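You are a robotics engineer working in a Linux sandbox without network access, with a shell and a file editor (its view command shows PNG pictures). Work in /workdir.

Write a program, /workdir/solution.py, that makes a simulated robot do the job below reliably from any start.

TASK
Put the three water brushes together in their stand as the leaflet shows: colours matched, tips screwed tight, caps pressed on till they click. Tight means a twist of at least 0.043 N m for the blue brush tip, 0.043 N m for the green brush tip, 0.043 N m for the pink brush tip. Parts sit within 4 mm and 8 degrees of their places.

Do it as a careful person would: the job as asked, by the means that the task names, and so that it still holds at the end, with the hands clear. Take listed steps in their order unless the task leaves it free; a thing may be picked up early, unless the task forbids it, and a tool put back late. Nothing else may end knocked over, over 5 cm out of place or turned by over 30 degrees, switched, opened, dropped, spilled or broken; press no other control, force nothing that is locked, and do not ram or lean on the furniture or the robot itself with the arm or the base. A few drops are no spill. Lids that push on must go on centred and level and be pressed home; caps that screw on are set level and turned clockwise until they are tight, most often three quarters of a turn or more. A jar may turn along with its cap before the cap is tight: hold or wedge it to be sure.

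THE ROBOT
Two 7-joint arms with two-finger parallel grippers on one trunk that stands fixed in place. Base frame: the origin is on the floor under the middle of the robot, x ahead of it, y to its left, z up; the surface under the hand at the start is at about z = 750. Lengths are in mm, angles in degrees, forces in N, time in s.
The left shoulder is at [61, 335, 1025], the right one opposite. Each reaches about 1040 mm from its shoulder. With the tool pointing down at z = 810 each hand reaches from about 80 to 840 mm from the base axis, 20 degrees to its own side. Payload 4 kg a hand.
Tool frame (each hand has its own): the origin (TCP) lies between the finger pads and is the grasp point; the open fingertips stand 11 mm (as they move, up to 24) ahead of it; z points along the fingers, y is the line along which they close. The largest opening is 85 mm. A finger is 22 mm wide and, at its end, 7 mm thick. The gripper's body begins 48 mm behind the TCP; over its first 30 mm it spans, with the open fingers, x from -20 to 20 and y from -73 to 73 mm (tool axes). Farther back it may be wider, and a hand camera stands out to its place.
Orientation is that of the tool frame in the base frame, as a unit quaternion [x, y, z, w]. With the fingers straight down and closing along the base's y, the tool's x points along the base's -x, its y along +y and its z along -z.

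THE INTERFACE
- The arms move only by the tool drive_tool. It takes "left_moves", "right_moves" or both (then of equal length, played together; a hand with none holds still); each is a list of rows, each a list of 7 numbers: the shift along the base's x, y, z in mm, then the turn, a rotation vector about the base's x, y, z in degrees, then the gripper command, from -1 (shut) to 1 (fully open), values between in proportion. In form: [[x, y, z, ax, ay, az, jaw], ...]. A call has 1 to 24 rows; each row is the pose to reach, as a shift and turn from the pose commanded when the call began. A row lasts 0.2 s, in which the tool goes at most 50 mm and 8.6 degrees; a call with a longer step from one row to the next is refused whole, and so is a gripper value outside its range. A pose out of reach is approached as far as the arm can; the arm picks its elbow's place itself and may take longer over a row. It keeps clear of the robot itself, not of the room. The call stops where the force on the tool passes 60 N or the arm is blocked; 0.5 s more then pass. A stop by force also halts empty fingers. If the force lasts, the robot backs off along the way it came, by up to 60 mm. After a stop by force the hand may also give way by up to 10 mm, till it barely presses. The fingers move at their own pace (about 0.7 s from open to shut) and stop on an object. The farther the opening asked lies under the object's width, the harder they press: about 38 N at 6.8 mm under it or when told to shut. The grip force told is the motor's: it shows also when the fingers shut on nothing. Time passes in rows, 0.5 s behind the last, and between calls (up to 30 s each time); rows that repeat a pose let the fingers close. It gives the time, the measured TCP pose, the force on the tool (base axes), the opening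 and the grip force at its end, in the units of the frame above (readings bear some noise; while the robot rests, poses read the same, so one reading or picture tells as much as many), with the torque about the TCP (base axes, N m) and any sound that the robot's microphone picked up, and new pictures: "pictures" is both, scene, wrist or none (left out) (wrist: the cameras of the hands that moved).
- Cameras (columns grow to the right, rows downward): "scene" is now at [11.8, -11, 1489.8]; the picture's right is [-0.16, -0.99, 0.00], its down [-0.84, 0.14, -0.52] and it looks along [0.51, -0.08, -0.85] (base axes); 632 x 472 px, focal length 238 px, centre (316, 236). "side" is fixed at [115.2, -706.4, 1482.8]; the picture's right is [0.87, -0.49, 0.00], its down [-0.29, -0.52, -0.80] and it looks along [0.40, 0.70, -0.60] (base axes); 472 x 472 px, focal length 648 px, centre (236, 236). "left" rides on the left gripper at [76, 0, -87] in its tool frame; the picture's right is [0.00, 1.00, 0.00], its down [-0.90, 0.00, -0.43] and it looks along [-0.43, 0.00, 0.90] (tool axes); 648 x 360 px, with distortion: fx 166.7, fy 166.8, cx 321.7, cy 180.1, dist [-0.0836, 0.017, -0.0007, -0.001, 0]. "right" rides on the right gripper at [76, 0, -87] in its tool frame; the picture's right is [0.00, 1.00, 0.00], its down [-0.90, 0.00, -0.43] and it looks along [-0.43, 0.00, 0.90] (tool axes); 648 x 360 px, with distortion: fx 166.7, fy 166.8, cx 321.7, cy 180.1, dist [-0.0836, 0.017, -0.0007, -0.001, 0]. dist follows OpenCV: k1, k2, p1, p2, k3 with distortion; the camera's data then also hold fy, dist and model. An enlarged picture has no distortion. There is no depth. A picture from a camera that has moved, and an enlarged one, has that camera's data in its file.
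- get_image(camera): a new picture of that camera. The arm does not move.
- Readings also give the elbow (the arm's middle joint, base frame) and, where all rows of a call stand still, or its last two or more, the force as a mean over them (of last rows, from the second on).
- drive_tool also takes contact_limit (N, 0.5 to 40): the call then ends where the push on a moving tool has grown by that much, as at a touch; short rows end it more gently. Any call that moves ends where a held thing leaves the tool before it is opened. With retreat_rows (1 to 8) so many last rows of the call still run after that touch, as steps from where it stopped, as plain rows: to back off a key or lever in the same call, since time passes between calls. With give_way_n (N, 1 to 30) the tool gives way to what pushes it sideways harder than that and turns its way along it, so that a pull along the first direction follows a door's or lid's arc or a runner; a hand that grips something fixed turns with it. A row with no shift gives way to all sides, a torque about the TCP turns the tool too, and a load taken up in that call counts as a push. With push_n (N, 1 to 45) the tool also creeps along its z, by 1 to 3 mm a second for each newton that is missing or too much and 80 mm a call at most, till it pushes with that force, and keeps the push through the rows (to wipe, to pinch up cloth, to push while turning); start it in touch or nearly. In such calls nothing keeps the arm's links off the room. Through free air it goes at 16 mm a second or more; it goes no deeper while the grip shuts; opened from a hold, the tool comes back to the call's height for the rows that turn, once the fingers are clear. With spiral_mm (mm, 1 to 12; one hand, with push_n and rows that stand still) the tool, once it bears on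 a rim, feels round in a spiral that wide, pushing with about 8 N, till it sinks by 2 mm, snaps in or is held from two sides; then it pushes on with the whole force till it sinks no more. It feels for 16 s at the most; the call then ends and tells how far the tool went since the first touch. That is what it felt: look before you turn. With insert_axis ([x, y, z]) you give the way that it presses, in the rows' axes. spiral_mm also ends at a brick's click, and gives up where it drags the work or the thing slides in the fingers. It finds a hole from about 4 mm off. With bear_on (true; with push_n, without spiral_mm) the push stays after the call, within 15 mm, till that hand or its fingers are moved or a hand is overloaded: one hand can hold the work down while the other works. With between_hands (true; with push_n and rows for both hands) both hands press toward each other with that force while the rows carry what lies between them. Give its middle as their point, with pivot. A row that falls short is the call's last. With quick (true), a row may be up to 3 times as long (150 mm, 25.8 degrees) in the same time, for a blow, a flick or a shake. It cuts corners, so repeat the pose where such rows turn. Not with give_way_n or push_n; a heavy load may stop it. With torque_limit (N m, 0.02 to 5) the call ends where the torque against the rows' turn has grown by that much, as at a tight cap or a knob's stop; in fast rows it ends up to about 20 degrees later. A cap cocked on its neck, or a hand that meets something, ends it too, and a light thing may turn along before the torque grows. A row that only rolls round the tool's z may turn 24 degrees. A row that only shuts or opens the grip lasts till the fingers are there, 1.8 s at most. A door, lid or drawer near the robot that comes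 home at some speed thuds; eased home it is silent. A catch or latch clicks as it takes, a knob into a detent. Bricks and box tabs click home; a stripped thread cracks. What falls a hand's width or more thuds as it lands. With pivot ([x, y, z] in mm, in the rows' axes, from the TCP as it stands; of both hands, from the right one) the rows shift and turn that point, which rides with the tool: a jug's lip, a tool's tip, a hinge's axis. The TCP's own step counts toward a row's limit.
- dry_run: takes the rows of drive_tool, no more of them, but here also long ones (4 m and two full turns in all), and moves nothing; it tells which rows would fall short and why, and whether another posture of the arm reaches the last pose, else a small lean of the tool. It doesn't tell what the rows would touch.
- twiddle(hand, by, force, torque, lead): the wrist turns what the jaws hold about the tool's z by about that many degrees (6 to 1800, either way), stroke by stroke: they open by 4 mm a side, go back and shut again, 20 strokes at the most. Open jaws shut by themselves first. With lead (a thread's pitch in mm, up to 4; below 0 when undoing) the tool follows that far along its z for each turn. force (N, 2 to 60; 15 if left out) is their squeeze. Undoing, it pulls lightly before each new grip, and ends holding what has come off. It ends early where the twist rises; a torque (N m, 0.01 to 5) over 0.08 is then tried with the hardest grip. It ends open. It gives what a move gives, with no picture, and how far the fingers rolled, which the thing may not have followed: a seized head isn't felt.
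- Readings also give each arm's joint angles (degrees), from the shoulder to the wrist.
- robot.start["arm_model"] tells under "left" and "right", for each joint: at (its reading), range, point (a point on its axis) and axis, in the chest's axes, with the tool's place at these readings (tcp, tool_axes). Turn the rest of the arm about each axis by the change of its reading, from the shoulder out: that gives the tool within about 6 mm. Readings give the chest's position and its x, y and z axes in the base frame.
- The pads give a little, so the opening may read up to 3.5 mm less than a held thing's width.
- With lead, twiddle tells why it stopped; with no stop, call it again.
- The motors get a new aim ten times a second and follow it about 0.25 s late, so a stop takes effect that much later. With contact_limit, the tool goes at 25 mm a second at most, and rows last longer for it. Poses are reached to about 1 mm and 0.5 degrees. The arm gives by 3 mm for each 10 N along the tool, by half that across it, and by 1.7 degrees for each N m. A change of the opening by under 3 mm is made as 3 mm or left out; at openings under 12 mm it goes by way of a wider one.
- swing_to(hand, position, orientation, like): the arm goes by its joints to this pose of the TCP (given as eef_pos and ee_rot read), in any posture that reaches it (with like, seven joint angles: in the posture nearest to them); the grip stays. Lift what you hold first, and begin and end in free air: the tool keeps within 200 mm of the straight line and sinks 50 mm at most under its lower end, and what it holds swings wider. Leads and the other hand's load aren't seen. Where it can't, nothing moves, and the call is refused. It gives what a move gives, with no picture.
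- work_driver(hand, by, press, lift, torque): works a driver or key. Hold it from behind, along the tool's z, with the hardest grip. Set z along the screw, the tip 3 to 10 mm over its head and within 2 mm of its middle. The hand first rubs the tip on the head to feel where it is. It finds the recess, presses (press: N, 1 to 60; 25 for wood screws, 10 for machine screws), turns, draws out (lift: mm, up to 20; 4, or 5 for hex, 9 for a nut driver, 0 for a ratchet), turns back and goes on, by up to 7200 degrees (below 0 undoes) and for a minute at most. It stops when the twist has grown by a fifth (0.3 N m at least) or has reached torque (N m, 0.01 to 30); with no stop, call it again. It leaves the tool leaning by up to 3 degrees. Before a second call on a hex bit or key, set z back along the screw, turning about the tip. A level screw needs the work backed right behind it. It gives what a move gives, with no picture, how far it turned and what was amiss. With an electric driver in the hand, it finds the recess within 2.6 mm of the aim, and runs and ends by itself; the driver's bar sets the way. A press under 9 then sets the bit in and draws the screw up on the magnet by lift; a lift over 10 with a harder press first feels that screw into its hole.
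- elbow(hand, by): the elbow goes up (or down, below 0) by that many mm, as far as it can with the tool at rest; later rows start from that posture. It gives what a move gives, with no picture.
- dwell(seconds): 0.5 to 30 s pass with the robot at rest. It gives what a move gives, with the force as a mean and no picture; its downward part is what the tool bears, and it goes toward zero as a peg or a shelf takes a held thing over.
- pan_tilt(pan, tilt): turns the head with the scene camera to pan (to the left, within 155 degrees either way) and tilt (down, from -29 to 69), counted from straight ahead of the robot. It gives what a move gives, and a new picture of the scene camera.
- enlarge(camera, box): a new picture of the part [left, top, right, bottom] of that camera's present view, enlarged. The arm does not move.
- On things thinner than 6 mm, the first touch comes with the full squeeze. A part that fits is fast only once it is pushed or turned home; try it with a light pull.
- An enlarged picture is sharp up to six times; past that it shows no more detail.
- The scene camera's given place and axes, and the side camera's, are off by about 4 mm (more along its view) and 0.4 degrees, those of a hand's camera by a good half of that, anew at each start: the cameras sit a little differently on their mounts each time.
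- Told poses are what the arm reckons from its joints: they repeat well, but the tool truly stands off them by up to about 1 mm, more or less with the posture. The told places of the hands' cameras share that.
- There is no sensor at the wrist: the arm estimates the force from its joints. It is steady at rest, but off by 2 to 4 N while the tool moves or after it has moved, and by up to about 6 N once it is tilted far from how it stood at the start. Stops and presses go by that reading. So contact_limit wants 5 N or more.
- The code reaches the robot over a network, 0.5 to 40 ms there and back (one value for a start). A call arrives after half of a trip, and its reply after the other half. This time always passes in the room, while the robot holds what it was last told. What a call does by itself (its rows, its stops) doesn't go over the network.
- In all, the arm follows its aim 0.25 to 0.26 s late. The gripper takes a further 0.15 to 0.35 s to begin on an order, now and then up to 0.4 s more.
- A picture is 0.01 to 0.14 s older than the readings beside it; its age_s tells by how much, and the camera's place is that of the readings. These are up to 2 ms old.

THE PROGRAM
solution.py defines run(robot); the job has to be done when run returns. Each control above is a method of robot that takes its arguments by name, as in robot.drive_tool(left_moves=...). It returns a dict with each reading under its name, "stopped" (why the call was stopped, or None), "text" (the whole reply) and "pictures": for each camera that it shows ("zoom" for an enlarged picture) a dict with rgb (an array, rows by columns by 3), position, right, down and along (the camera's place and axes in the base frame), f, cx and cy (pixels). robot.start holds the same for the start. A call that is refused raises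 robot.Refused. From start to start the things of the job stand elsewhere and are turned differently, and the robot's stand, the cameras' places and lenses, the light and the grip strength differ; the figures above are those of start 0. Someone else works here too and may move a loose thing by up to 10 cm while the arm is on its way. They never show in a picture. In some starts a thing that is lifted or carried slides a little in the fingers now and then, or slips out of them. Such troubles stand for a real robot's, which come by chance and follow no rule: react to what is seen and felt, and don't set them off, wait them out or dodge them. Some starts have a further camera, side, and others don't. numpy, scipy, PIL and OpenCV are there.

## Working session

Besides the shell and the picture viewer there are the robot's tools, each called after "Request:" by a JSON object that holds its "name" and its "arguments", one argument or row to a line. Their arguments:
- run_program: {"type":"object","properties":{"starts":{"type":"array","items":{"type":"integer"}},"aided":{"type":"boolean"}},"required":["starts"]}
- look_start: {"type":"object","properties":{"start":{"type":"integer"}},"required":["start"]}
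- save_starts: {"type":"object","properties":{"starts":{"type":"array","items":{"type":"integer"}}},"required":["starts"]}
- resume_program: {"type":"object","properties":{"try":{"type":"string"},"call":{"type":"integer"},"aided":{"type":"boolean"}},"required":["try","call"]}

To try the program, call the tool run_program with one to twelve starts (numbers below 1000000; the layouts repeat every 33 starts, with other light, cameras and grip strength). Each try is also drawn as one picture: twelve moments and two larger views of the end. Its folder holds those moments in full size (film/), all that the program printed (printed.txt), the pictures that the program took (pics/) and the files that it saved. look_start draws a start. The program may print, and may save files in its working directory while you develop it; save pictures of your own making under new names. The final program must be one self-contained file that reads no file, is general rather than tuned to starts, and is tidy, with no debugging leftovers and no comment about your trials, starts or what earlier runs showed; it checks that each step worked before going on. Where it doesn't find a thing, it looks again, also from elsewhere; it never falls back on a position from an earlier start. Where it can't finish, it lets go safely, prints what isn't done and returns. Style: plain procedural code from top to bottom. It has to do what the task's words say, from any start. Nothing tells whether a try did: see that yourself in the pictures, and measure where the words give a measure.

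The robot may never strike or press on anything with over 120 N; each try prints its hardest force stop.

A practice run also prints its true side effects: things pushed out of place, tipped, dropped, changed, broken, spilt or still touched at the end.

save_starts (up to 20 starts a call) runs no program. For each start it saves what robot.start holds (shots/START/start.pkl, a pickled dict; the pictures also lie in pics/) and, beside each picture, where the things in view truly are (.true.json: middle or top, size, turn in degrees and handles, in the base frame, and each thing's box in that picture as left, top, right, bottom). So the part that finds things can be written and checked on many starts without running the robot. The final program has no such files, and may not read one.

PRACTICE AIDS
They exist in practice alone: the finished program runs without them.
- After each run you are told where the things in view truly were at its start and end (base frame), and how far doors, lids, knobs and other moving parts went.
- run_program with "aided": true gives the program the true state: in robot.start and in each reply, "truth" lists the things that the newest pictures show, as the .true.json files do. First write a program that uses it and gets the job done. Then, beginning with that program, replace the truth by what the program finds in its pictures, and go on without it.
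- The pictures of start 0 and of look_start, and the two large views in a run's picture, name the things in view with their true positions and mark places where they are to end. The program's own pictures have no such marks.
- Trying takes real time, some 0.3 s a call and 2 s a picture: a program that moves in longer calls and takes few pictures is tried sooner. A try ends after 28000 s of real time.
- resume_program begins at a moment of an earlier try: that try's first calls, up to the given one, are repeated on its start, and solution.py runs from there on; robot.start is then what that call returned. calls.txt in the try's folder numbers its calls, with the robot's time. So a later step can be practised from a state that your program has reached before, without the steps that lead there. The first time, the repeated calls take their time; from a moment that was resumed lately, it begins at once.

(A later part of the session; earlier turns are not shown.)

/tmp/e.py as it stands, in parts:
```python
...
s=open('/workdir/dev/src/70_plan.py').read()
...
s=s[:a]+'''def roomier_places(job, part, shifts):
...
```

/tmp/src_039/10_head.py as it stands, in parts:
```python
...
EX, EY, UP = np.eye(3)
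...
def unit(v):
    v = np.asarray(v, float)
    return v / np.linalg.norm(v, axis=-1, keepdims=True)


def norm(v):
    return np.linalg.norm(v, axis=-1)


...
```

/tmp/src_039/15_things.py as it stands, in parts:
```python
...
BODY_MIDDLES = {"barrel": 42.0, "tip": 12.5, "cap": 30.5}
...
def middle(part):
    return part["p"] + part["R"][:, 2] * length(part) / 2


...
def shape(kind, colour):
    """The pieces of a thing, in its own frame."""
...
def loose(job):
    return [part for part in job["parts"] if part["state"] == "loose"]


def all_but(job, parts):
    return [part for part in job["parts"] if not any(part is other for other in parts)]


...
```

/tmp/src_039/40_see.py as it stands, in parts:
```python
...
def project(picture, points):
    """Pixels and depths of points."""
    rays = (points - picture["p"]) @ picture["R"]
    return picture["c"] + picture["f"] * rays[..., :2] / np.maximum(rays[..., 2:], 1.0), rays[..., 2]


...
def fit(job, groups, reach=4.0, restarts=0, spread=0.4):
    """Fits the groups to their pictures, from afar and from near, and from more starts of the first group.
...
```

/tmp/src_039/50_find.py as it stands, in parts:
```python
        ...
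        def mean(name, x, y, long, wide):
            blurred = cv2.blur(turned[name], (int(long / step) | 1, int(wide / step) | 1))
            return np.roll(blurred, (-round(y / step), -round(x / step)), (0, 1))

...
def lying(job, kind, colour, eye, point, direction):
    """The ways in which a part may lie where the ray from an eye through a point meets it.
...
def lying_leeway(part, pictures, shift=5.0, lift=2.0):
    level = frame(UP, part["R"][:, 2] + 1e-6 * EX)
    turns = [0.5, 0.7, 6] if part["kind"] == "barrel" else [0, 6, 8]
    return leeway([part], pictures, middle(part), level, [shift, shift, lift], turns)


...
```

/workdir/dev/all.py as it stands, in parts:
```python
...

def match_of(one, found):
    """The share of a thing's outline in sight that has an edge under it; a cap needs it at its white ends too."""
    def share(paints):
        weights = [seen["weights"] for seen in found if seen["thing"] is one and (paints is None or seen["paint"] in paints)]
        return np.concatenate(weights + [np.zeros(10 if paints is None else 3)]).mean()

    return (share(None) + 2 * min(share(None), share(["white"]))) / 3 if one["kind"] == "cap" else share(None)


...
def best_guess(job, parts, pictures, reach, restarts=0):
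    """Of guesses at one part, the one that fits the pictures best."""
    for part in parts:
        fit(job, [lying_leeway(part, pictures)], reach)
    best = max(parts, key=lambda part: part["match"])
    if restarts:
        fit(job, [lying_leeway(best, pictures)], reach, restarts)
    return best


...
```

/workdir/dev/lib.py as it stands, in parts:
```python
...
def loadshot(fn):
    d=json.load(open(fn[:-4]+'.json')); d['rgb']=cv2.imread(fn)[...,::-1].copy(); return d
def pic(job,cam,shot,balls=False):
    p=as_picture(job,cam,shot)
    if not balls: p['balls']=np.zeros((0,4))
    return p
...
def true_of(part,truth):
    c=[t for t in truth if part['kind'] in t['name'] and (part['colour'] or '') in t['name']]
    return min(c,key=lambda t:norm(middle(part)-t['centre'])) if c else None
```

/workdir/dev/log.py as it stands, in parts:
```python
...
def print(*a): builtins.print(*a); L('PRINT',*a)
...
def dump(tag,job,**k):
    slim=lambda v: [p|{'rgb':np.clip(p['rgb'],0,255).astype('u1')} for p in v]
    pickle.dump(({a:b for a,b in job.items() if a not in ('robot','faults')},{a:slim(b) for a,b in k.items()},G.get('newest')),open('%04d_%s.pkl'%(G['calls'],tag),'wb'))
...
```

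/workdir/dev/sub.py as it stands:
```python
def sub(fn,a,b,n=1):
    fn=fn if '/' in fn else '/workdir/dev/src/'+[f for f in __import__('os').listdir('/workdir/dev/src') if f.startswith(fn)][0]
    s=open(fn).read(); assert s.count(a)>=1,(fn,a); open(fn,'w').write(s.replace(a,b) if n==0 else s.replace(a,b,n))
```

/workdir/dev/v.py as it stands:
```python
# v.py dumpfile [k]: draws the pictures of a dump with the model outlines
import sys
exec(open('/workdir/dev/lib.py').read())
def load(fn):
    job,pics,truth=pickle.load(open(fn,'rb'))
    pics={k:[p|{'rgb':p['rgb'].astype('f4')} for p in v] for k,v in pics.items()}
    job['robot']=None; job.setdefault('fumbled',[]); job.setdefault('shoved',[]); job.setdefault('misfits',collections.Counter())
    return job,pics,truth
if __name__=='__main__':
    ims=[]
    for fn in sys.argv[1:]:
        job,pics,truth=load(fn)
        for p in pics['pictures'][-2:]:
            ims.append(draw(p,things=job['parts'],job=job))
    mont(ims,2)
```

View /workdir/dev/o.png

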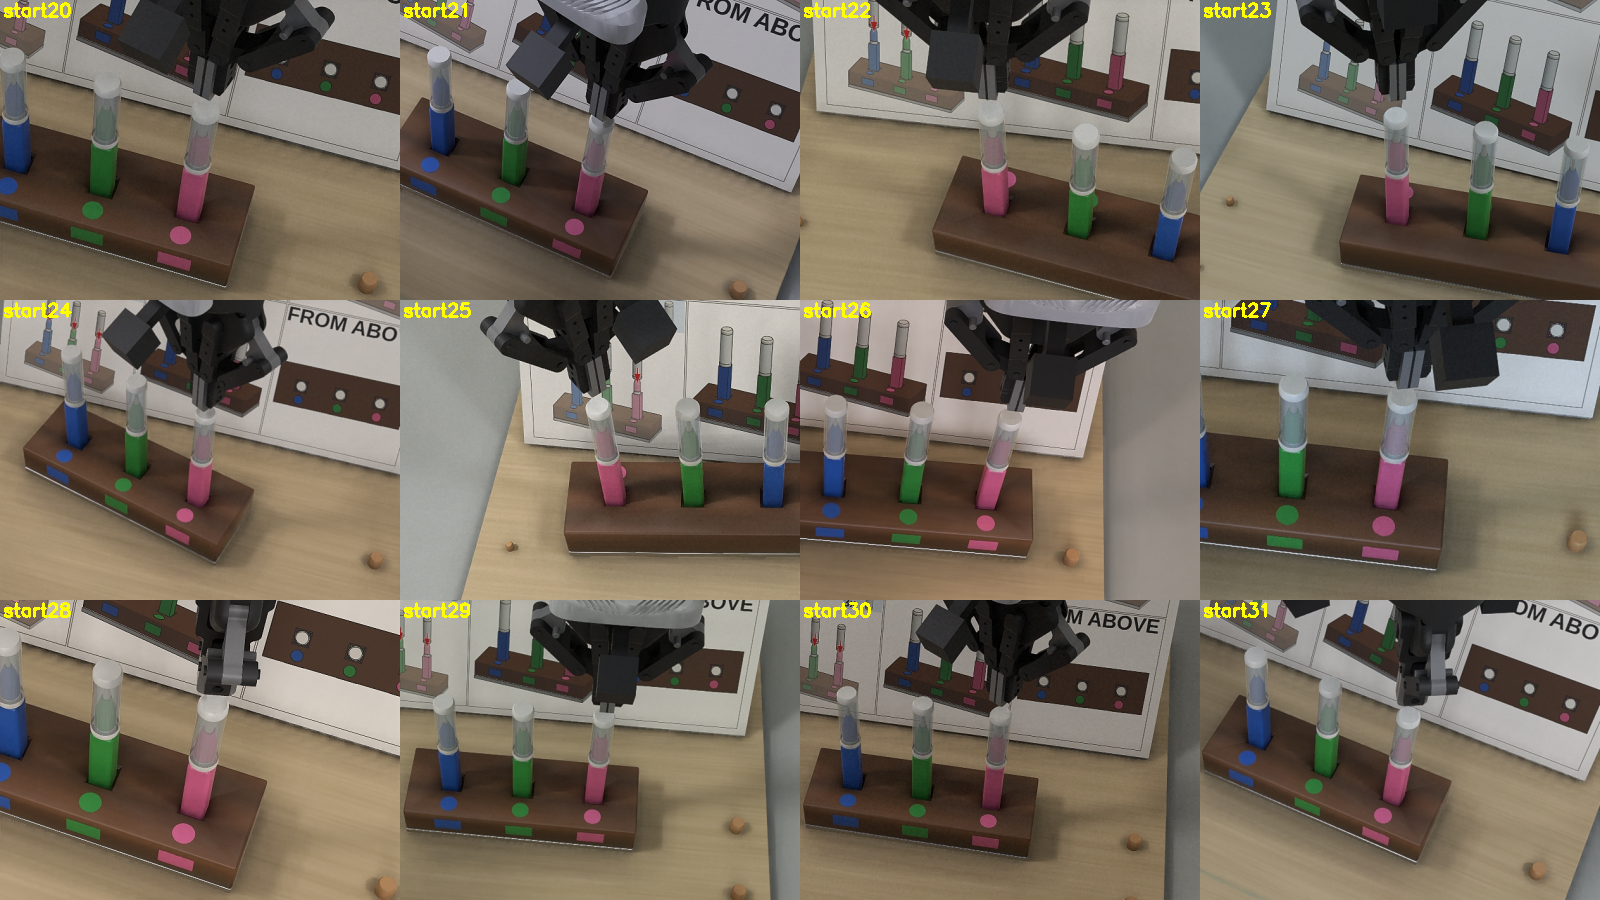

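```bash
cd /workdir && sed -n 25,150p runs/039_start31/calls.txt | awk '{printf "%s:%s:%s ", $1,$2,substr($4,1,2)}'; echo; ls runs/039_start31/pics/*.png | sed -n 20,75p | xargs -n1 basename | tr '\n' ' '; cat dev/m.py
```

```text
25:36.8:sw 26:36.8:en 27:36.8:en 28:41.6:sw 29:41.6:en 30:41.6:en 31:47.1:sw 32:49.2:sw 33:52.1:sw 34:52.2:en 35:52.2:en 36:56.7:sw 37:56.7:en 38:56.8:en 39:60.8:sw 40:60.8:en 41:60.8:en 42:63.3:dr 43:68.8:sw 44:68.8:en 45:68.8:en 46:70.2:dr 47:72.1:dr 48:73.8:dr 49:74.9:dr 50:76.0:dr 51:77.2:dr 52:79.6:sw 53:81.7:sw 54:84.4:sw 55:85.5:dr 56:85.5:en 57:85.5:en 58:85.5:en 59:87.7:dr 60:88.8:dr 61:88.8:en 62:88.8:en 63:91.3:dr 64:93.7:dr 65:93.7:en 66:93.7:en 67:96.3:dr 68:100.8:sw 69:103.7:sw 70:103.7:en 71:103.7:en 72:103.8:en 73:106.7:dr 74:109.0:dr 75:109.0:en 76:109.0:en 77:109.0:en 78:112.3:dr 79:112.3:en 80:112.3:en 81:112.3:en 82:115.4:dr 83:116.9:dr 84:116.9:en 85:117.0:en 86:117.0:en 87:120.1:dr 88:120.1:en 89:120.1:en 90:120.2:en 91:123.2:dr 92:125.8:dr 93:125.8:en 94:125.9:en 95:125.9:en 96:129.1:dr 97:129.1:en 98:129.2:en 99:129.2:en 100:132.2:dr 101:133.8:dr 102:133.8:en 103:133.8:en 104:133.8:en 105:137.0:dr 106:137.0:en 107:137.0:en 108:137.0:en 109:140.3:dr 110:142.9:dr 111:142.9:en 112:142.9:en 113:142.9:en 114:146.6:dw 115:148.5:dr 116:153.0:sw 117:155.3:sw 118:158.0:sw 119:161.0:sw 120:164.4:sw 121:168.5:dr 122:169.6:dr 123:170.9:dr 124:173.4:sw 125:173.4:en 126:173.4:en 127:175.6:dr 128:177.8:sw 129:177.8:en 130:177.8:en 131:179.1:dr 132:181.0:dr 133:182.7:dr 134:184.6:dr 135:186.5:dr 136:187.6:dr 137:191.4:sw 138:194.0:sw 139:196.8:sw 140:197.9:dr 141:197.9:en 142:197.9:en 143:198.0:en 144:199.3:dr 145:200.4:dr 146:200.4:en 147:200.4:en 148:201.7:dr 149:205.0:dr 150:205.0:en 
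022_zoom.png 023_zoom.png 024_zoom.png 025_zoom.png 028_zoom.png 029_zoom.png 031_zoom.png 032_zoom.png 038_zoom.png 039_zoom.png 041_zoom.png 042_zoom.png 045_zoom.png 046_zoom.png 050_zoom.png 051_zoom.png 064_zoom.png 065_zoom.png 066_zoom.png 070_zoom.png 071_zoom.png 075_zoom.png 076_zoom.png 081_zoom.png 082_zoom.png 083_zoom.png 087_zoom.png 088_zoom.png 089_zoom.png 092_zoom.png 093_zoom.png 094_zoom.png 097_zoom.png 098_zoom.png 099_zoom.png 102_zoom.png 103_zoom.png 104_zoom.png 107_zoom.png 108_zoom.png 109_zoom.png 112_zoom.png 113_zoom.png 114_zoom.png 117_zoom.png 118_zoom.png 119_zoom.png 122_zoom.png 123_zoom.png 124_zoom.png 127_zoom.png 128_zoom.png 129_zoom.png 145_zoom.png 146_zoom.png 149_zoom.png import sys,cv2,numpy as np,glob,os
# usage: m.py out ncols files...
out,n=sys.argv[1],int(sys.argv[2]); fs=sys.argv[3:]
ims=[cv2.imread(f) for f in fs]
sc=float(os.environ.get('SC',1))
ims=[cv2.resize(i,None,fx=sc,fy=sc,interpolation=cv2.INTER_AREA if sc<1 else cv2.INTER_CUBIC) for i in ims]
h=max(i.shape[0] for i in ims);w=max(i.shape[1] for i in ims)
R=(len(ims)+n-1)//n
M=np.zeros((R*h,n*w,3),np.uint8)
for k,i in enumerate(ims):
    cv2.putText(i,os.path.basename(fs[k])[:-4],(3,14),0,.5,(0,255,255),1)
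    M[k//n*h:k//n*h+i.shape[0],k%n*w:k%n*w+i.shape[1]]=i
cv2.imwrite(out,M)
```

```bash
cd /workdir/runs/039_start31/pics && SC=0.8 python3 /workdir/dev/m.py /workdir/dev/o.png 3 064_zoom.png 070_zoom.png 075_zoom.png 081_zoom.png 082_zoom.png 083_zoom.png 087_zoom.png 088_zoom.png 089_zoom.png 092_zoom.png 093_zoom.png 094_zoom.png
```

```text
(no output)
```

View /workdir/dev/o.png

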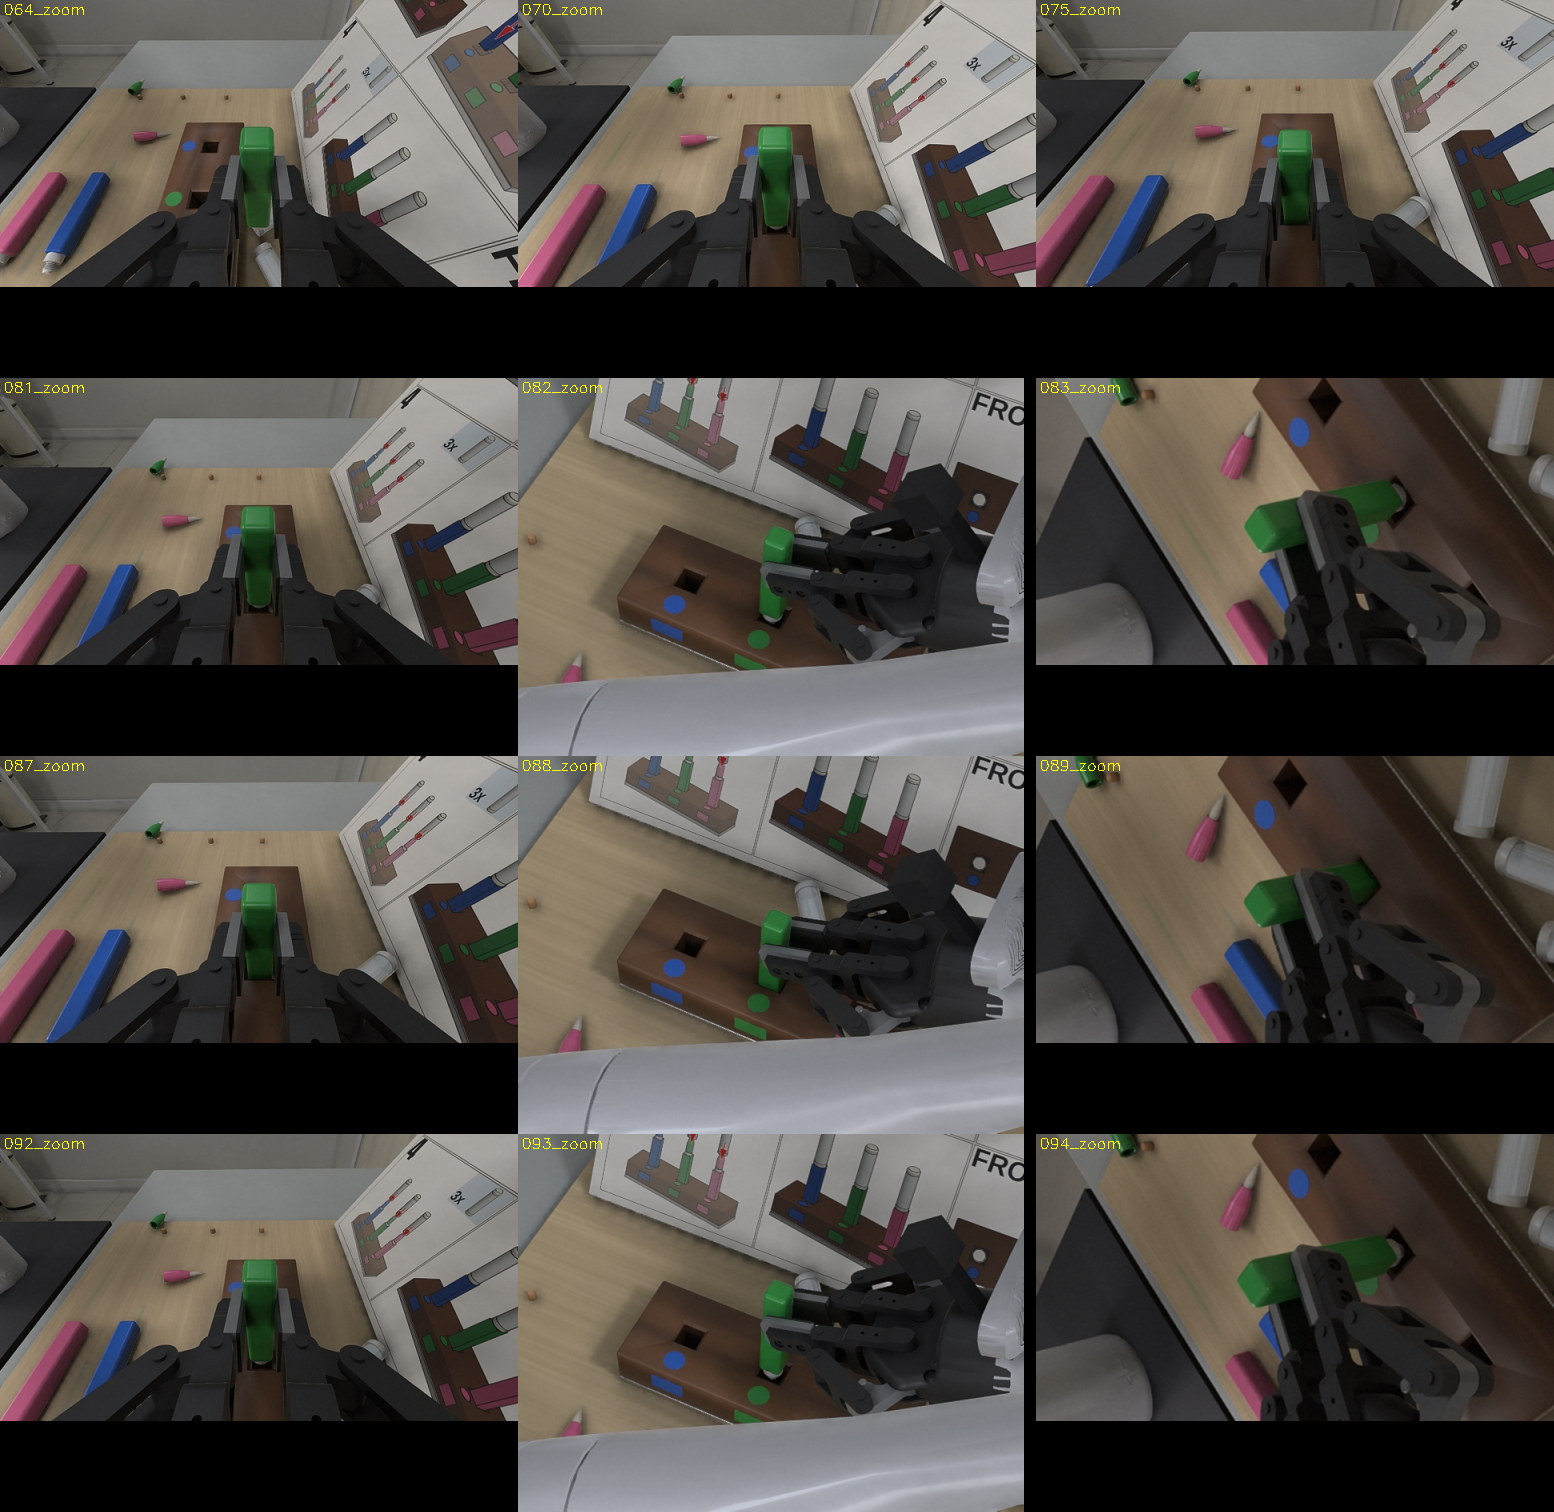

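```bash
cd /workdir/runs/039_start31/pics && SC=0.8 python3 /workdir/dev/m.py /workdir/dev/o.png 3 045_zoom.png 046_zoom.png 050_zoom.png 051_zoom.png 145_zoom.png 149_zoom.png; cd /workdir; awk '{printf "%s:%s ", $1,substr($4,1,2)}' runs/039_start22/calls.txt | cut -c1900-4400; echo; ls runs/039_start22/pics/*.png | xargs -n1 basename | cut -c1-3 | tr '\n' ' ' | cut -c400-
```

```text
n 288:dr 289:dr 290:en 291:en 292:dr 293:dr 294:dr 295:sw 296:sw 297:sw 298:en 299:en 300:en 301:en 302:dr 303:dr 304:tw 305:tw 306:tw 307:dr 308:en 309:en 310:sw 311:sw 312:sw 313:en 314:en 315:sw 316:sw 317:dr 318:sw 319:sw 320:sw 321:en 322:en 323:dr 324:dr 325:dr 326:dr 327:dr 328:dr 329:sw 330:sw 331:sw 332:dr 333:en 334:en 335:en 336:dr 337:dr 338:sw 339:en 340:en 341:en 342:dr 343:dr 344:en 345:en 346:en 347:sw 348:dr 349:dr 350:dr 351:sw 352:sw 353:sw 354:en 355:en 356:en 357:en 358:dr 359:dr 360:dr 361:dr 362:dr 363:en 364:en 365:sw 366:sw 367:sw 368:en 369:en 370:sw 371:sw 372:dr 373:sw 374:sw 375:sw 376:en 377:en 378:dr 379:dr 380:dr 381:dr 382:dr 383:dr 384:sw 385:sw 386:sw 387:dr 388:en 389:en 390:en 391:dr 392:dr 393:sw 394:en 395:en 396:en 397:dr 398:dr 399:en 400:en 401:en 402:dr 403:en 404:en 405:en 406:dr 407:dr 408:en 409:en 410:en 411:dr 412:en 413:en 414:en 415:dr 416:dr 417:en 418:en 419:en 420:dr 421:en 422:en 423:en 424:dr 425:dr 426:en 427:en 428:en 429:dr 430:en 431:en 432:en 433:dr 434:dr 435:en 436:en 437:en 438:dr 439:en 440:en 441:en 442:dr 443:dr 444:en 445:en 446:en 447:dw 448:dr 449:sw 450:sw 451:sw 452:sw 453:dr 454:dr 455:dr 456:sw 457:sw 458:sw 459:en 460:en 461:sw 462:sw 463:sw 464:dr 465:sw 466:sw 467:en 468:en 469:dr 470:dr 471:dr 472:dr 473:dr 474:dr 475:sw 476:sw 477:sw 478:dr 479:en 480:en 481:en 482:dr 483:dr 484:en 485:en 486:dr 487:dr 488:en 489:en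 490:dr 491:dr 492:dr 493:sw 494:sw 495:sw 496:en 497:en 498:en 499:en 500:dr 501:dr 502:dr 503:dr 504:dr 505:en 506:en 507:sw 508:sw 509:sw 510:en 511:en 512:sw 513:sw 514:dr 515:sw 516:sw 517:sw 518:en 519:en 520:dr 521:dr 522:dr 523:dr 524:dr 525:dr 526:sw 527:sw 528:sw 529:dr 530:en 531:en 532:en 533:dr 534:dr 535:en 536:en 537:dr 538:dr 539:en 540:en 541:dr 542:dr 543:dr 544:sw 545:sw 546:sw 547:en 548:en 549:en 550:en 551:dr 552:dr 553:dr 554:dr 555:dr 556:en 557:en 558:sw 559:sw 

 270 273 274 281 282 283 284 293 294 299 300 306 307 319 320 321 324 325 328 329 337 338 339 340 349 350 354 355 362 363 375 376 377 381 382 383 386 387 388 396 397 398 399 405 406 411 412 419 420 431 432 433 438 439 440 443 444 445 447 448 449 452 453 454 456 457 458 461 462 463 465 466 467 471 472 473 475 476 477 480 481 482 484 485 486 489 490 491 505 506 513 514 526 527 528 531 532 535 536 543 544 545 546 552 553 557 558 565 566 578 579 580 583 584 587 588 595 596 597 598 604 605 
```

View /workdir/dev/o.png

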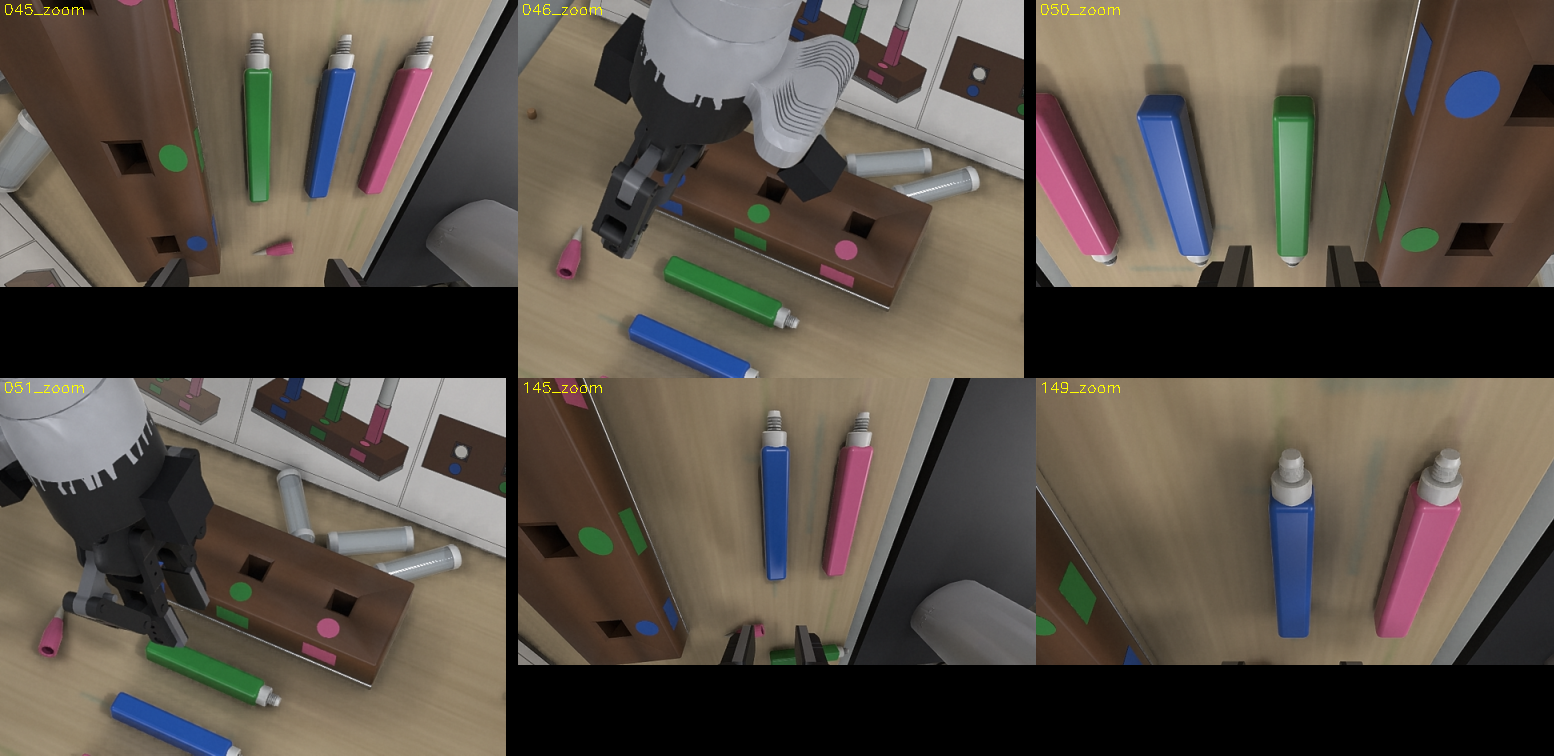

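```bash
cd /workdir/runs/039_start22/pics && SC=0.8 python3 /workdir/dev/m.py /workdir/dev/o.png 3 411_zoom.png 419_zoom.png 431_zoom.png 438_zoom.png 439_zoom.png 440_zoom.png 443_zoom.png 444_zoom.png 445_zoom.png
```

```text
(no output)
```

View /workdir/dev/o.png

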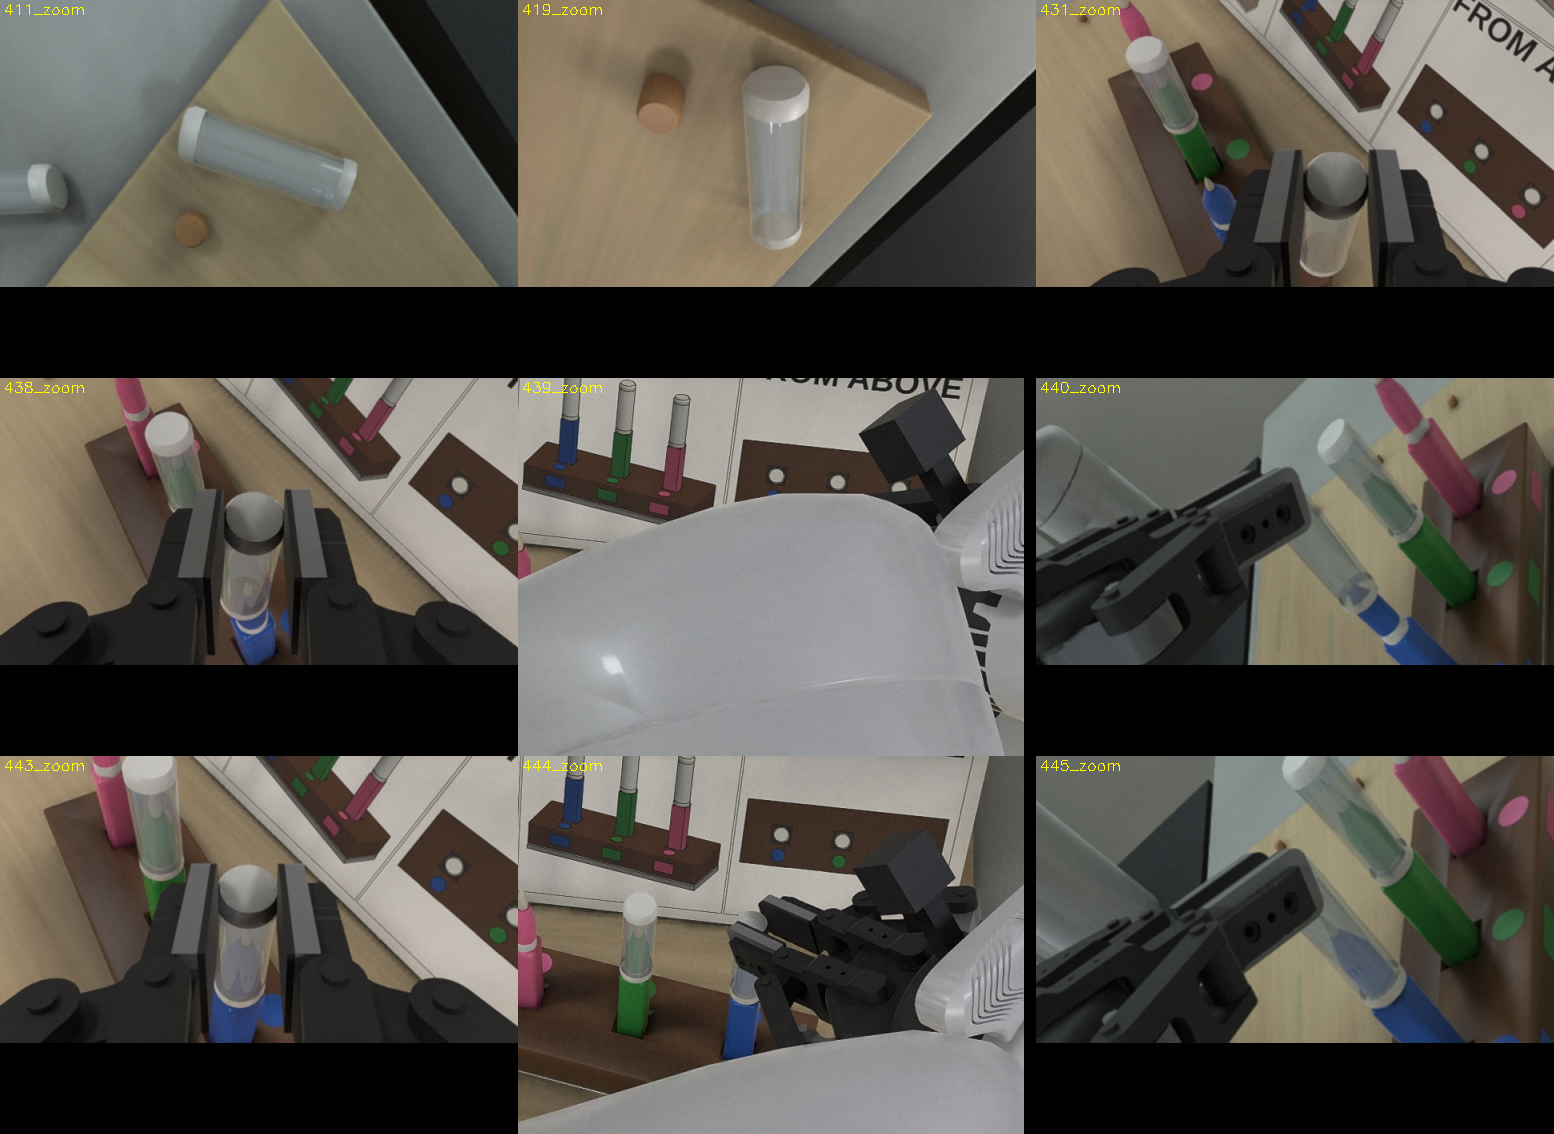

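```bash
cd /workdir
cat > dev/t42.py <<'EOF'
# end-for-end margins in the examine dumps
import sys,copy
from multiprocessing import Pool
__name__='x'
exec(open('/workdir/dev/v.py').read())
def one(fn):
    cv2.setNumThreads(1)
    job,pics,truth=load(fn); pictures=pics['pictures']; pc=pictures[0]
    part=min(loose(job),key=lambda p:norm(project(pc,middle(p))[0]-np.array(pc['rgb'].shape[1::-1])/2))
    kind=part['kind']; job['parts']=all_but(job,[part])
    centre, axis = part["p"] + BODY_MIDDLES[kind] * part["R"][:, 2], unit(part["R"][:, 2] * [1, 1, 0] + 1e-6)
    rows=[]
    for g in [part.copy()]+[guess for slide in ((0, 6, -6) if kind == "cap" else (0,)) for guess in lying(job, kind, part['colour'], pc["p"], centre + slide * axis, axis)]:
        f=fit(job,[lying_leeway(g,pictures)],4.0)['found']
        t=true_of(g,truth)
        rows.append({'same':g['R'][:,2]@axis>0,'match':g['match'],'w':[(s['paint'],s['weights']) for s in f],'p':g['p'],'R':g['R'],'err':t and norm(middle(g)-t['centre'])})
    return {'fn':fn,'kind':kind,'colour':part['colour'],'rows':rows}
import __main__; __main__.one=one; one.__module__='__main__'
files=sorted(sum([glob.glob('runs/%s_*/*_examine.pkl'%r) for r in ('031','034','037','038')],[]))
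print(len(files))
with Pool(2) as P: res=P.map(one,files,4)
pickle.dump(res,open('/tmp/t42.pkl','wb'))
EOF
time OMP_NUM_THREADS=1 timeout 570 python3 dev/t42.py
cat > dev/t43.py <<'EOF'
import pickle,numpy as np
np.set_printoptions(precision=2,suppress=True,linewidth=200)
res=pickle.load(open('/tmp/t42.pkl','rb'))
def W(r,p=None): return np.concatenate([w for q,w in r['w'] if p in (None,q)]+[np.zeros(0)])
S={'match':lambda r:r['match'],'sum.25':lambda r:(W(r)-.25).sum()/100,'white.25':lambda r:(W(r,'white')-.25).sum()/100,'white.15':lambda r:(W(r,'white')-.15).sum()/100,'whitemean':lambda r:np.r_[W(r,'white'),np.zeros(10)].mean()}
for kind in ('barrel','tip','cap'):
    for n,f in S.items():
        R=[x for x in res if x['kind']==kind]
        m=np.array([max(f(r) for r in x['rows'] if r['same'])-max(f(r) for r in x['rows'] if not r['same']) for x in R])
        print(kind,n,len(m),'low',np.sort(m)[:8],'median %.2f'%np.median(m),[R[i]['fn'][5:-12] for i in np.argsort(m)[:3]])
EOF
python3 dev/t43.py
```

```text
547
barrel match 142 low [0.01 0.04 0.04 0.04 0.04 0.05 0.05 0.05] median 0.10 ['031_start44/0058', '034_start79/0073', '034_start49/0044']
barrel sum.25 142 low [0.06 0.09 0.09 0.09 0.1  0.1  0.1  0.1 ] median 0.17 ['031_start46/0074', '031_start44/0058', '034_start52/0032']
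barrel white.25 142 low [0.08 0.11 0.12 0.12 0.12 0.12 0.13 0.13] median 0.19 ['031_start46/0074', '034_start49/0044', '031_start38/0033']
barrel white.15 142 low [0.07 0.11 0.11 0.11 0.11 0.12 0.12 0.12] median 0.20 ['031_start46/0074', '034_start77/0098', '031_start38/0033']
barrel whitemean 142 low [0.3  0.31 0.36 0.37 0.37 0.37 0.38 0.38] median 0.50 ['031_start46/0074', '031_start38/0033', '031_start44/0058']
tip match 224 low [0.38 0.4  0.41 0.41 0.41 0.41 0.41 0.41] median 0.52 ['037_start70/0251', '038_start99/0032', '031_start46/0341']
tip sum.25 224 low [0.35 0.36 0.36 0.37 0.38 0.38 0.38 0.39] median 0.49 ['037_start72/0137', '034_start41/0268', '038_start84/0291']
tip white.25 224 low [0.08 0.08 0.09 0.09 0.1  0.1  0.1  0.1 ] median 0.17 ['031_start46/0261', '034_start79/0258', '031_start38/0272']
tip white.15 224 low [0.07 0.08 0.09 0.09 0.1  0.1  0.1  0.1 ] median 0.17 ['031_start46/0261', '034_start79/0258', '031_start38/0272']
tip whitemean 224 low [0.29 0.3  0.32 0.32 0.33 0.33 0.33 0.33] median 0.52 ['031_start46/0261', '034_start79/0258', '037_start70/0240']
cap match 181 low [0.04 0.04 0.05 0.07 0.07 0.07 0.08 0.08] median 0.17 ['034_start77/0541', '034_start77/0033', '031_start44/0032']
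cap sum.25 181 low [0.05 0.06 0.06 0.08 0.09 0.1  0.1  0.1 ] median 0.16 ['034_start77/0033', '034_start77/0541', '031_start44/0032']
cap white.25 181 low [0.01 0.01 0.05 0.05 0.05 0.05 0.05 0.08] median 0.14 ['038_start80/0420', '038_start84/0453', '031_start40/0305']
cap white.15 181 low [-0.   -0.    0.03  0.04  0.05  0.05  0.05  0.07] median 0.14 ['038_start84/0453', '038_start80/0420', '034_start43/0304']
cap whitemean 181 low [0.08 0.09 0.1  0.11 0.11 0.12 0.12 0.13] median 0.25 ['034_start77/0541', '031_start44/0032', '034_start77/0033']
real	1m3.190s
user	1m59.087s
sys	0m0.549s
```

```bash
cd /workdir && cat >> dev/t43.py <<'EOF'
print()
for kind in ('barrel','tip','cap'):
  for k in (0,.5,1,2):
    f=lambda r:r['match']+k*S['whitemean'](r)
    R=[x for x in res if x['kind']==kind]
    m=np.array([max(f(r) for r in x['rows'] if r['same'])-max(f(r) for r in x['rows'] if not r['same']) for x in R])
    e=[max(x['rows'],key=f)['err'] for x in R]; e=[v for v in e if v is not None]
    print(kind,k,np.sort(m)[:6]/np.median(m),'err',np.percentile(e,[50,90,98,100]))
EOF
python3 dev/t43.py | tail -12
cat > dev/t44.py <<'EOF'
__name__='x'
exec(open('/workdir/dev/v.py').read())
job,pics,truth=load(sorted(glob.glob('runs/038_start99/*_examine.pkl'))[0])
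shot=loadshot('runs/039_start31/pics/045_zoom.png'); job['stand']=None; job['parts']=[]
job['board']['p']=np.array([205.,200,762]); job['board']['R']=np.eye(3)
pc=pic(job,'left',shot)
for g in lying(job,'barrel','green',pc['p'],np.array([345.,203,770]),EY):
    f=fit(job,[lying_leeway(g,[pc])],4.0)['found']
    w=np.concatenate([s['weights'] for s in f if s['paint']=='white']+[np.zeros(0)])
    print(g['R'][:,2],middle(g),g['match'],len(w),np.r_[w,np.zeros(10)].mean())
EOF
python3 dev/t44.py
```

```text
barrel 0 [0.12 0.39 0.41 0.41 0.44 0.45] err [1.18 2.09 2.97 3.79]
barrel 0.5 [0.54 0.64 0.67 0.68 0.71 0.71] err [1.17 2.09 2.97 3.79]
barrel 1 [0.62 0.67 0.67 0.7  0.72 0.73] err [1.14 2.09 2.97 3.79]
barrel 2 [0.63 0.65 0.67 0.73 0.74 0.75] err [1.14 2.09 2.97 3.59]
tip 0 [0.74 0.76 0.78 0.79 0.79 0.79] err [1.53 2.66 3.22 3.91]
tip 0.5 [0.73 0.74 0.75 0.75 0.75 0.75] err [1.53 2.68 5.14 9.23]
tip 1 [0.7  0.71 0.71 0.72 0.74 0.74] err [1.53 3.47 6.54 8.86]
tip 2 [0.66 0.68 0.69 0.7  0.7  0.71] err [1.53 6.22 6.8  8.85]
cap 0 [0.22 0.24 0.31 0.39 0.4  0.4 ] err [1.27 2.01 2.58 4.42]
cap 0.5 [0.26 0.3  0.33 0.42 0.45 0.46] err [1.27 2.01 2.61 4.42]
cap 1 [0.28 0.33 0.34 0.44 0.47 0.47] err [1.26 2.01 2.61 4.42]
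cap 2 [0.29 0.35 0.35 0.45 0.45 0.49] err [1.26 2.01 2.61 4.42]
[-0.01  1.   -0.  ] [347.28 211.48 768.59] 0.7368572054126773 14 0.06621795678768583
[ 0. -1. -0.] [347.24 197.23 767.44] 0.7524808323027553 34 0.5653775751567834
```

```bash
cd /workdir && python3 - <<'EOF'
exec(open('/workdir/dev/sub.py').read())
sub('40','''def match_of(one, found):
    """The share of a thing's outline in sight that has an edge under it; a cap needs it at its white ends too."""
    def share(paints):
        weights = [seen["weights"] for seen in found if seen["thing"] is one and (paints is None or seen["paint"] in paints)]
        return np.concatenate(weights + [np.zeros(10 if paints is None else 3)]).mean()

    return (share(None) + 2 * min(share(None), share(["white"]))) / 3 if one["kind"] == "cap" else share(None)
''','''def edge_share(one, found, paint=None, unmatched=10):
    """The share of a thing's outline in sight (or of its pieces of one paint) that has an edge under it.

    Some unmatched points are counted in, so that a short outline can't score high.
    """
    weights = [seen["weights"] for seen in found if seen["thing"] is one and paint in (None, seen["paint"])]
    return np.concatenate(weights + [np.zeros(unmatched)]).mean()


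def match_of(one, found):
    """How well a thing lies on edges, from 0 to 1; a cap needs them at its white ends too."""
    whole = edge_share(one, found)
    return (whole + 2 * min(whole, edge_share(one, found, "white", 3))) / 3 if one["kind"] == "cap" else whole
''')
sub('50','''    """Of guesses at one part, the one that fits the pictures best."""
    for part in parts:
        fit(job, [lying_leeway(part, pictures)], reach)
    best = max(parts, key=lambda part: part["match"])
''','''    """Of guesses at one part, the one that fits the pictures best; white ends tell which way a barrel or cap points."""
    scores = []
    for part in parts:
        found = fit(job, [lying_leeway(part, pictures)], reach)["found"]
        scores.append(part["match"] + 0.6 * (part["kind"] != "tip") * edge_share(part, found, "white"))
    best = parts[np.argmax(scores)]
''')
EOF
cat > dev/t45.py <<'EOF'
import glob,re
import numpy as np
np.set_printoptions(precision=1,suppress=True,linewidth=200)
V=lambda s: np.array(s.split(),float)
ms=[]
for f in sorted(glob.glob('runs/0[23]*/log.txt')):
    if int(f[5:8])<25: continue
    cur=None
    for l in open(f):
        m=re.search(r'taken (\w+ )?(barrel|tip|cap) w \S+ f (\S+) \[(.*?)\] \[(.*?)\]',l)
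        if m: cur=[m[2],V(m[4]),V(m[5]),m[3],0]
        m=re.search(r'watch m (\S+) (\S+) .*?grip \[(.*?)\] \[(.*?)\] (err\[.*?\] tilt \S+)?',l)
        if m and cur:
            p,a=V(m[3]),V(m[4]); ang=np.degrees(np.arctan2(a[2],a[0])-np.arctan2(cur[2][2],cur[2][0])); ang=(ang+180)%360-180
            pin=np.array([0,0,20.]); s0=(pin-cur[1])@cur[2]/10; s1=(pin-p)@a/10
            ms.append((cur[0],float(m[1])))
            if abs(ang)>6 or abs(s1-s0)>3.5 or float(m[1])<0.6: print(f[5:-8],l[:13],cur[0],'n',cur[4],'f',cur[3],'m',m[1],'turn %.0f slide %.1f'%(ang,s1-s0),m[5])
            cur[1:3]=p,a; cur[4]+=1
for k in ('barrel','tip','cap'): print(k,np.percentile([100*m for a,m in ms if a==k],[0,1,3,10,50,90]))
EOF
python3 dev/t45.py | tail -60
```

```text
026_start11  162.2 c101   barrel n 0 f 18.9 m 0.51 turn 0 slide -6.8 err[ 3.7  2.3 -9. ] tilt 1/1
026_start11  166.3 c105   barrel n 1 f 18.9 m 0.52 turn 0 slide -4.3 err[ 2.2  0.9 -4.4] tilt 1/1
026_start11  173.2 c109   barrel n 2 f 18.9 m 0.72 turn -2 slide -3.8 err[ 2.2  0.1 -1.2] tilt 2/1
026_start17  436.6 c227   tip n 0 f 17.6 m 0.59 turn -2 slide -0.2 err[-0.1  0.5  0.8] tilt 2/1
026_start17  440.9 c231   tip n 1 f 17.6 m 0.53 turn 0 slide 0.1 err[-0.3  0.4  0.7] tilt 0/1
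026_start17  445.6 c235   tip n 2 f 17.6 m 0.57 turn -1 slide 0.2 err[-0.2  0.2  1.1] tilt 1/0
031_start38  110.5 c85    barrel n 0 f 18.3 m 0.53 turn 0 slide -0.7 err[-0.1  0.5  1. ] tilt 1/0
034_start77  282.7 c192   tip n 2 f 20.2 m 0.58 turn -1 slide 0.2 err[ 0.   0.1 -1.2] tilt 0/0
034_start77  449.8 c234   tip n 0 f 18.6 m 0.55 turn -1 slide 1.0 err[ 0.3 -1.1  0.6] tilt 0/1
036_start45  936.3 c28    cap n 1 f 18.7 m 0.83 turn 7 slide -1.3 err[-0.   0.1  0.6] tilt 7/7
037_start69  384.3 c209   tip n 0 f 18.2 m 0.53 turn 0 slide -0.0 err[ 0.7 -0.2 -0.9] tilt 0/1
037_start69 1000.2 c521   cap n 0 f 18.4 m 0.72 turn 0 slide -4.0 err[-1.6 -1.   0.9] tilt 1/1
037_start70  646.2 c296   tip n 0 f 19.1 m 0.59 turn -1 slide -1.1 err[0.6 0.4 2.3] tilt 2/1
037_start71  581.2 c276   tip n 0 f 16.5 m 0.58 turn 0 slide -0.5 err[ 0.1 -0.1  0.2] tilt 1/2
037_start71  585.1 c280   tip n 1 f 16.5 m 0.59 turn -2 slide 0.2 err[ 0.2 -0.   0.7] tilt 2/1
038_start102   64.3 c56    barrel n 0 f 20.2 m 0.57 turn -1 slide -2.9 err[-1.4  1.5  2.3] tilt 1/0
038_start102   67.8 c60    barrel n 1 f 20.2 m 0.55 turn -1 slide -1.3 err[-1.6  1.2  3.5] tilt 1/0
038_start102   73.8 c64    barrel n 2 f 20.2 m 0.54 turn -0 slide 0.6 err[-2.1  0.8  3.3] tilt 1/1
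038_start102  199.6 c154   barrel n 0 f 19.6 m 0.56 turn -2 slide 2.4 err[-1.3  3.  -4.5] tilt 2/1
038_start102  244.5 c186   tip n 0 f 20.5 m 0.57 turn -3 slide -0.4 err[-1.2 -0.7 -0.5] tilt 3/3
038_start99  172.0 c114   barrel n 0 f 21.2 m 0.51 turn -2 slide 0.5 err[-1.  -0.3  4. ] tilt 2/1
barrel [51.  55.3 62.  68.  75.  80. ]
tip [53.  57.5 60.5 65.  72.  76. ]
cap [60.  65.  66.1 70.  79.  86. ]
```

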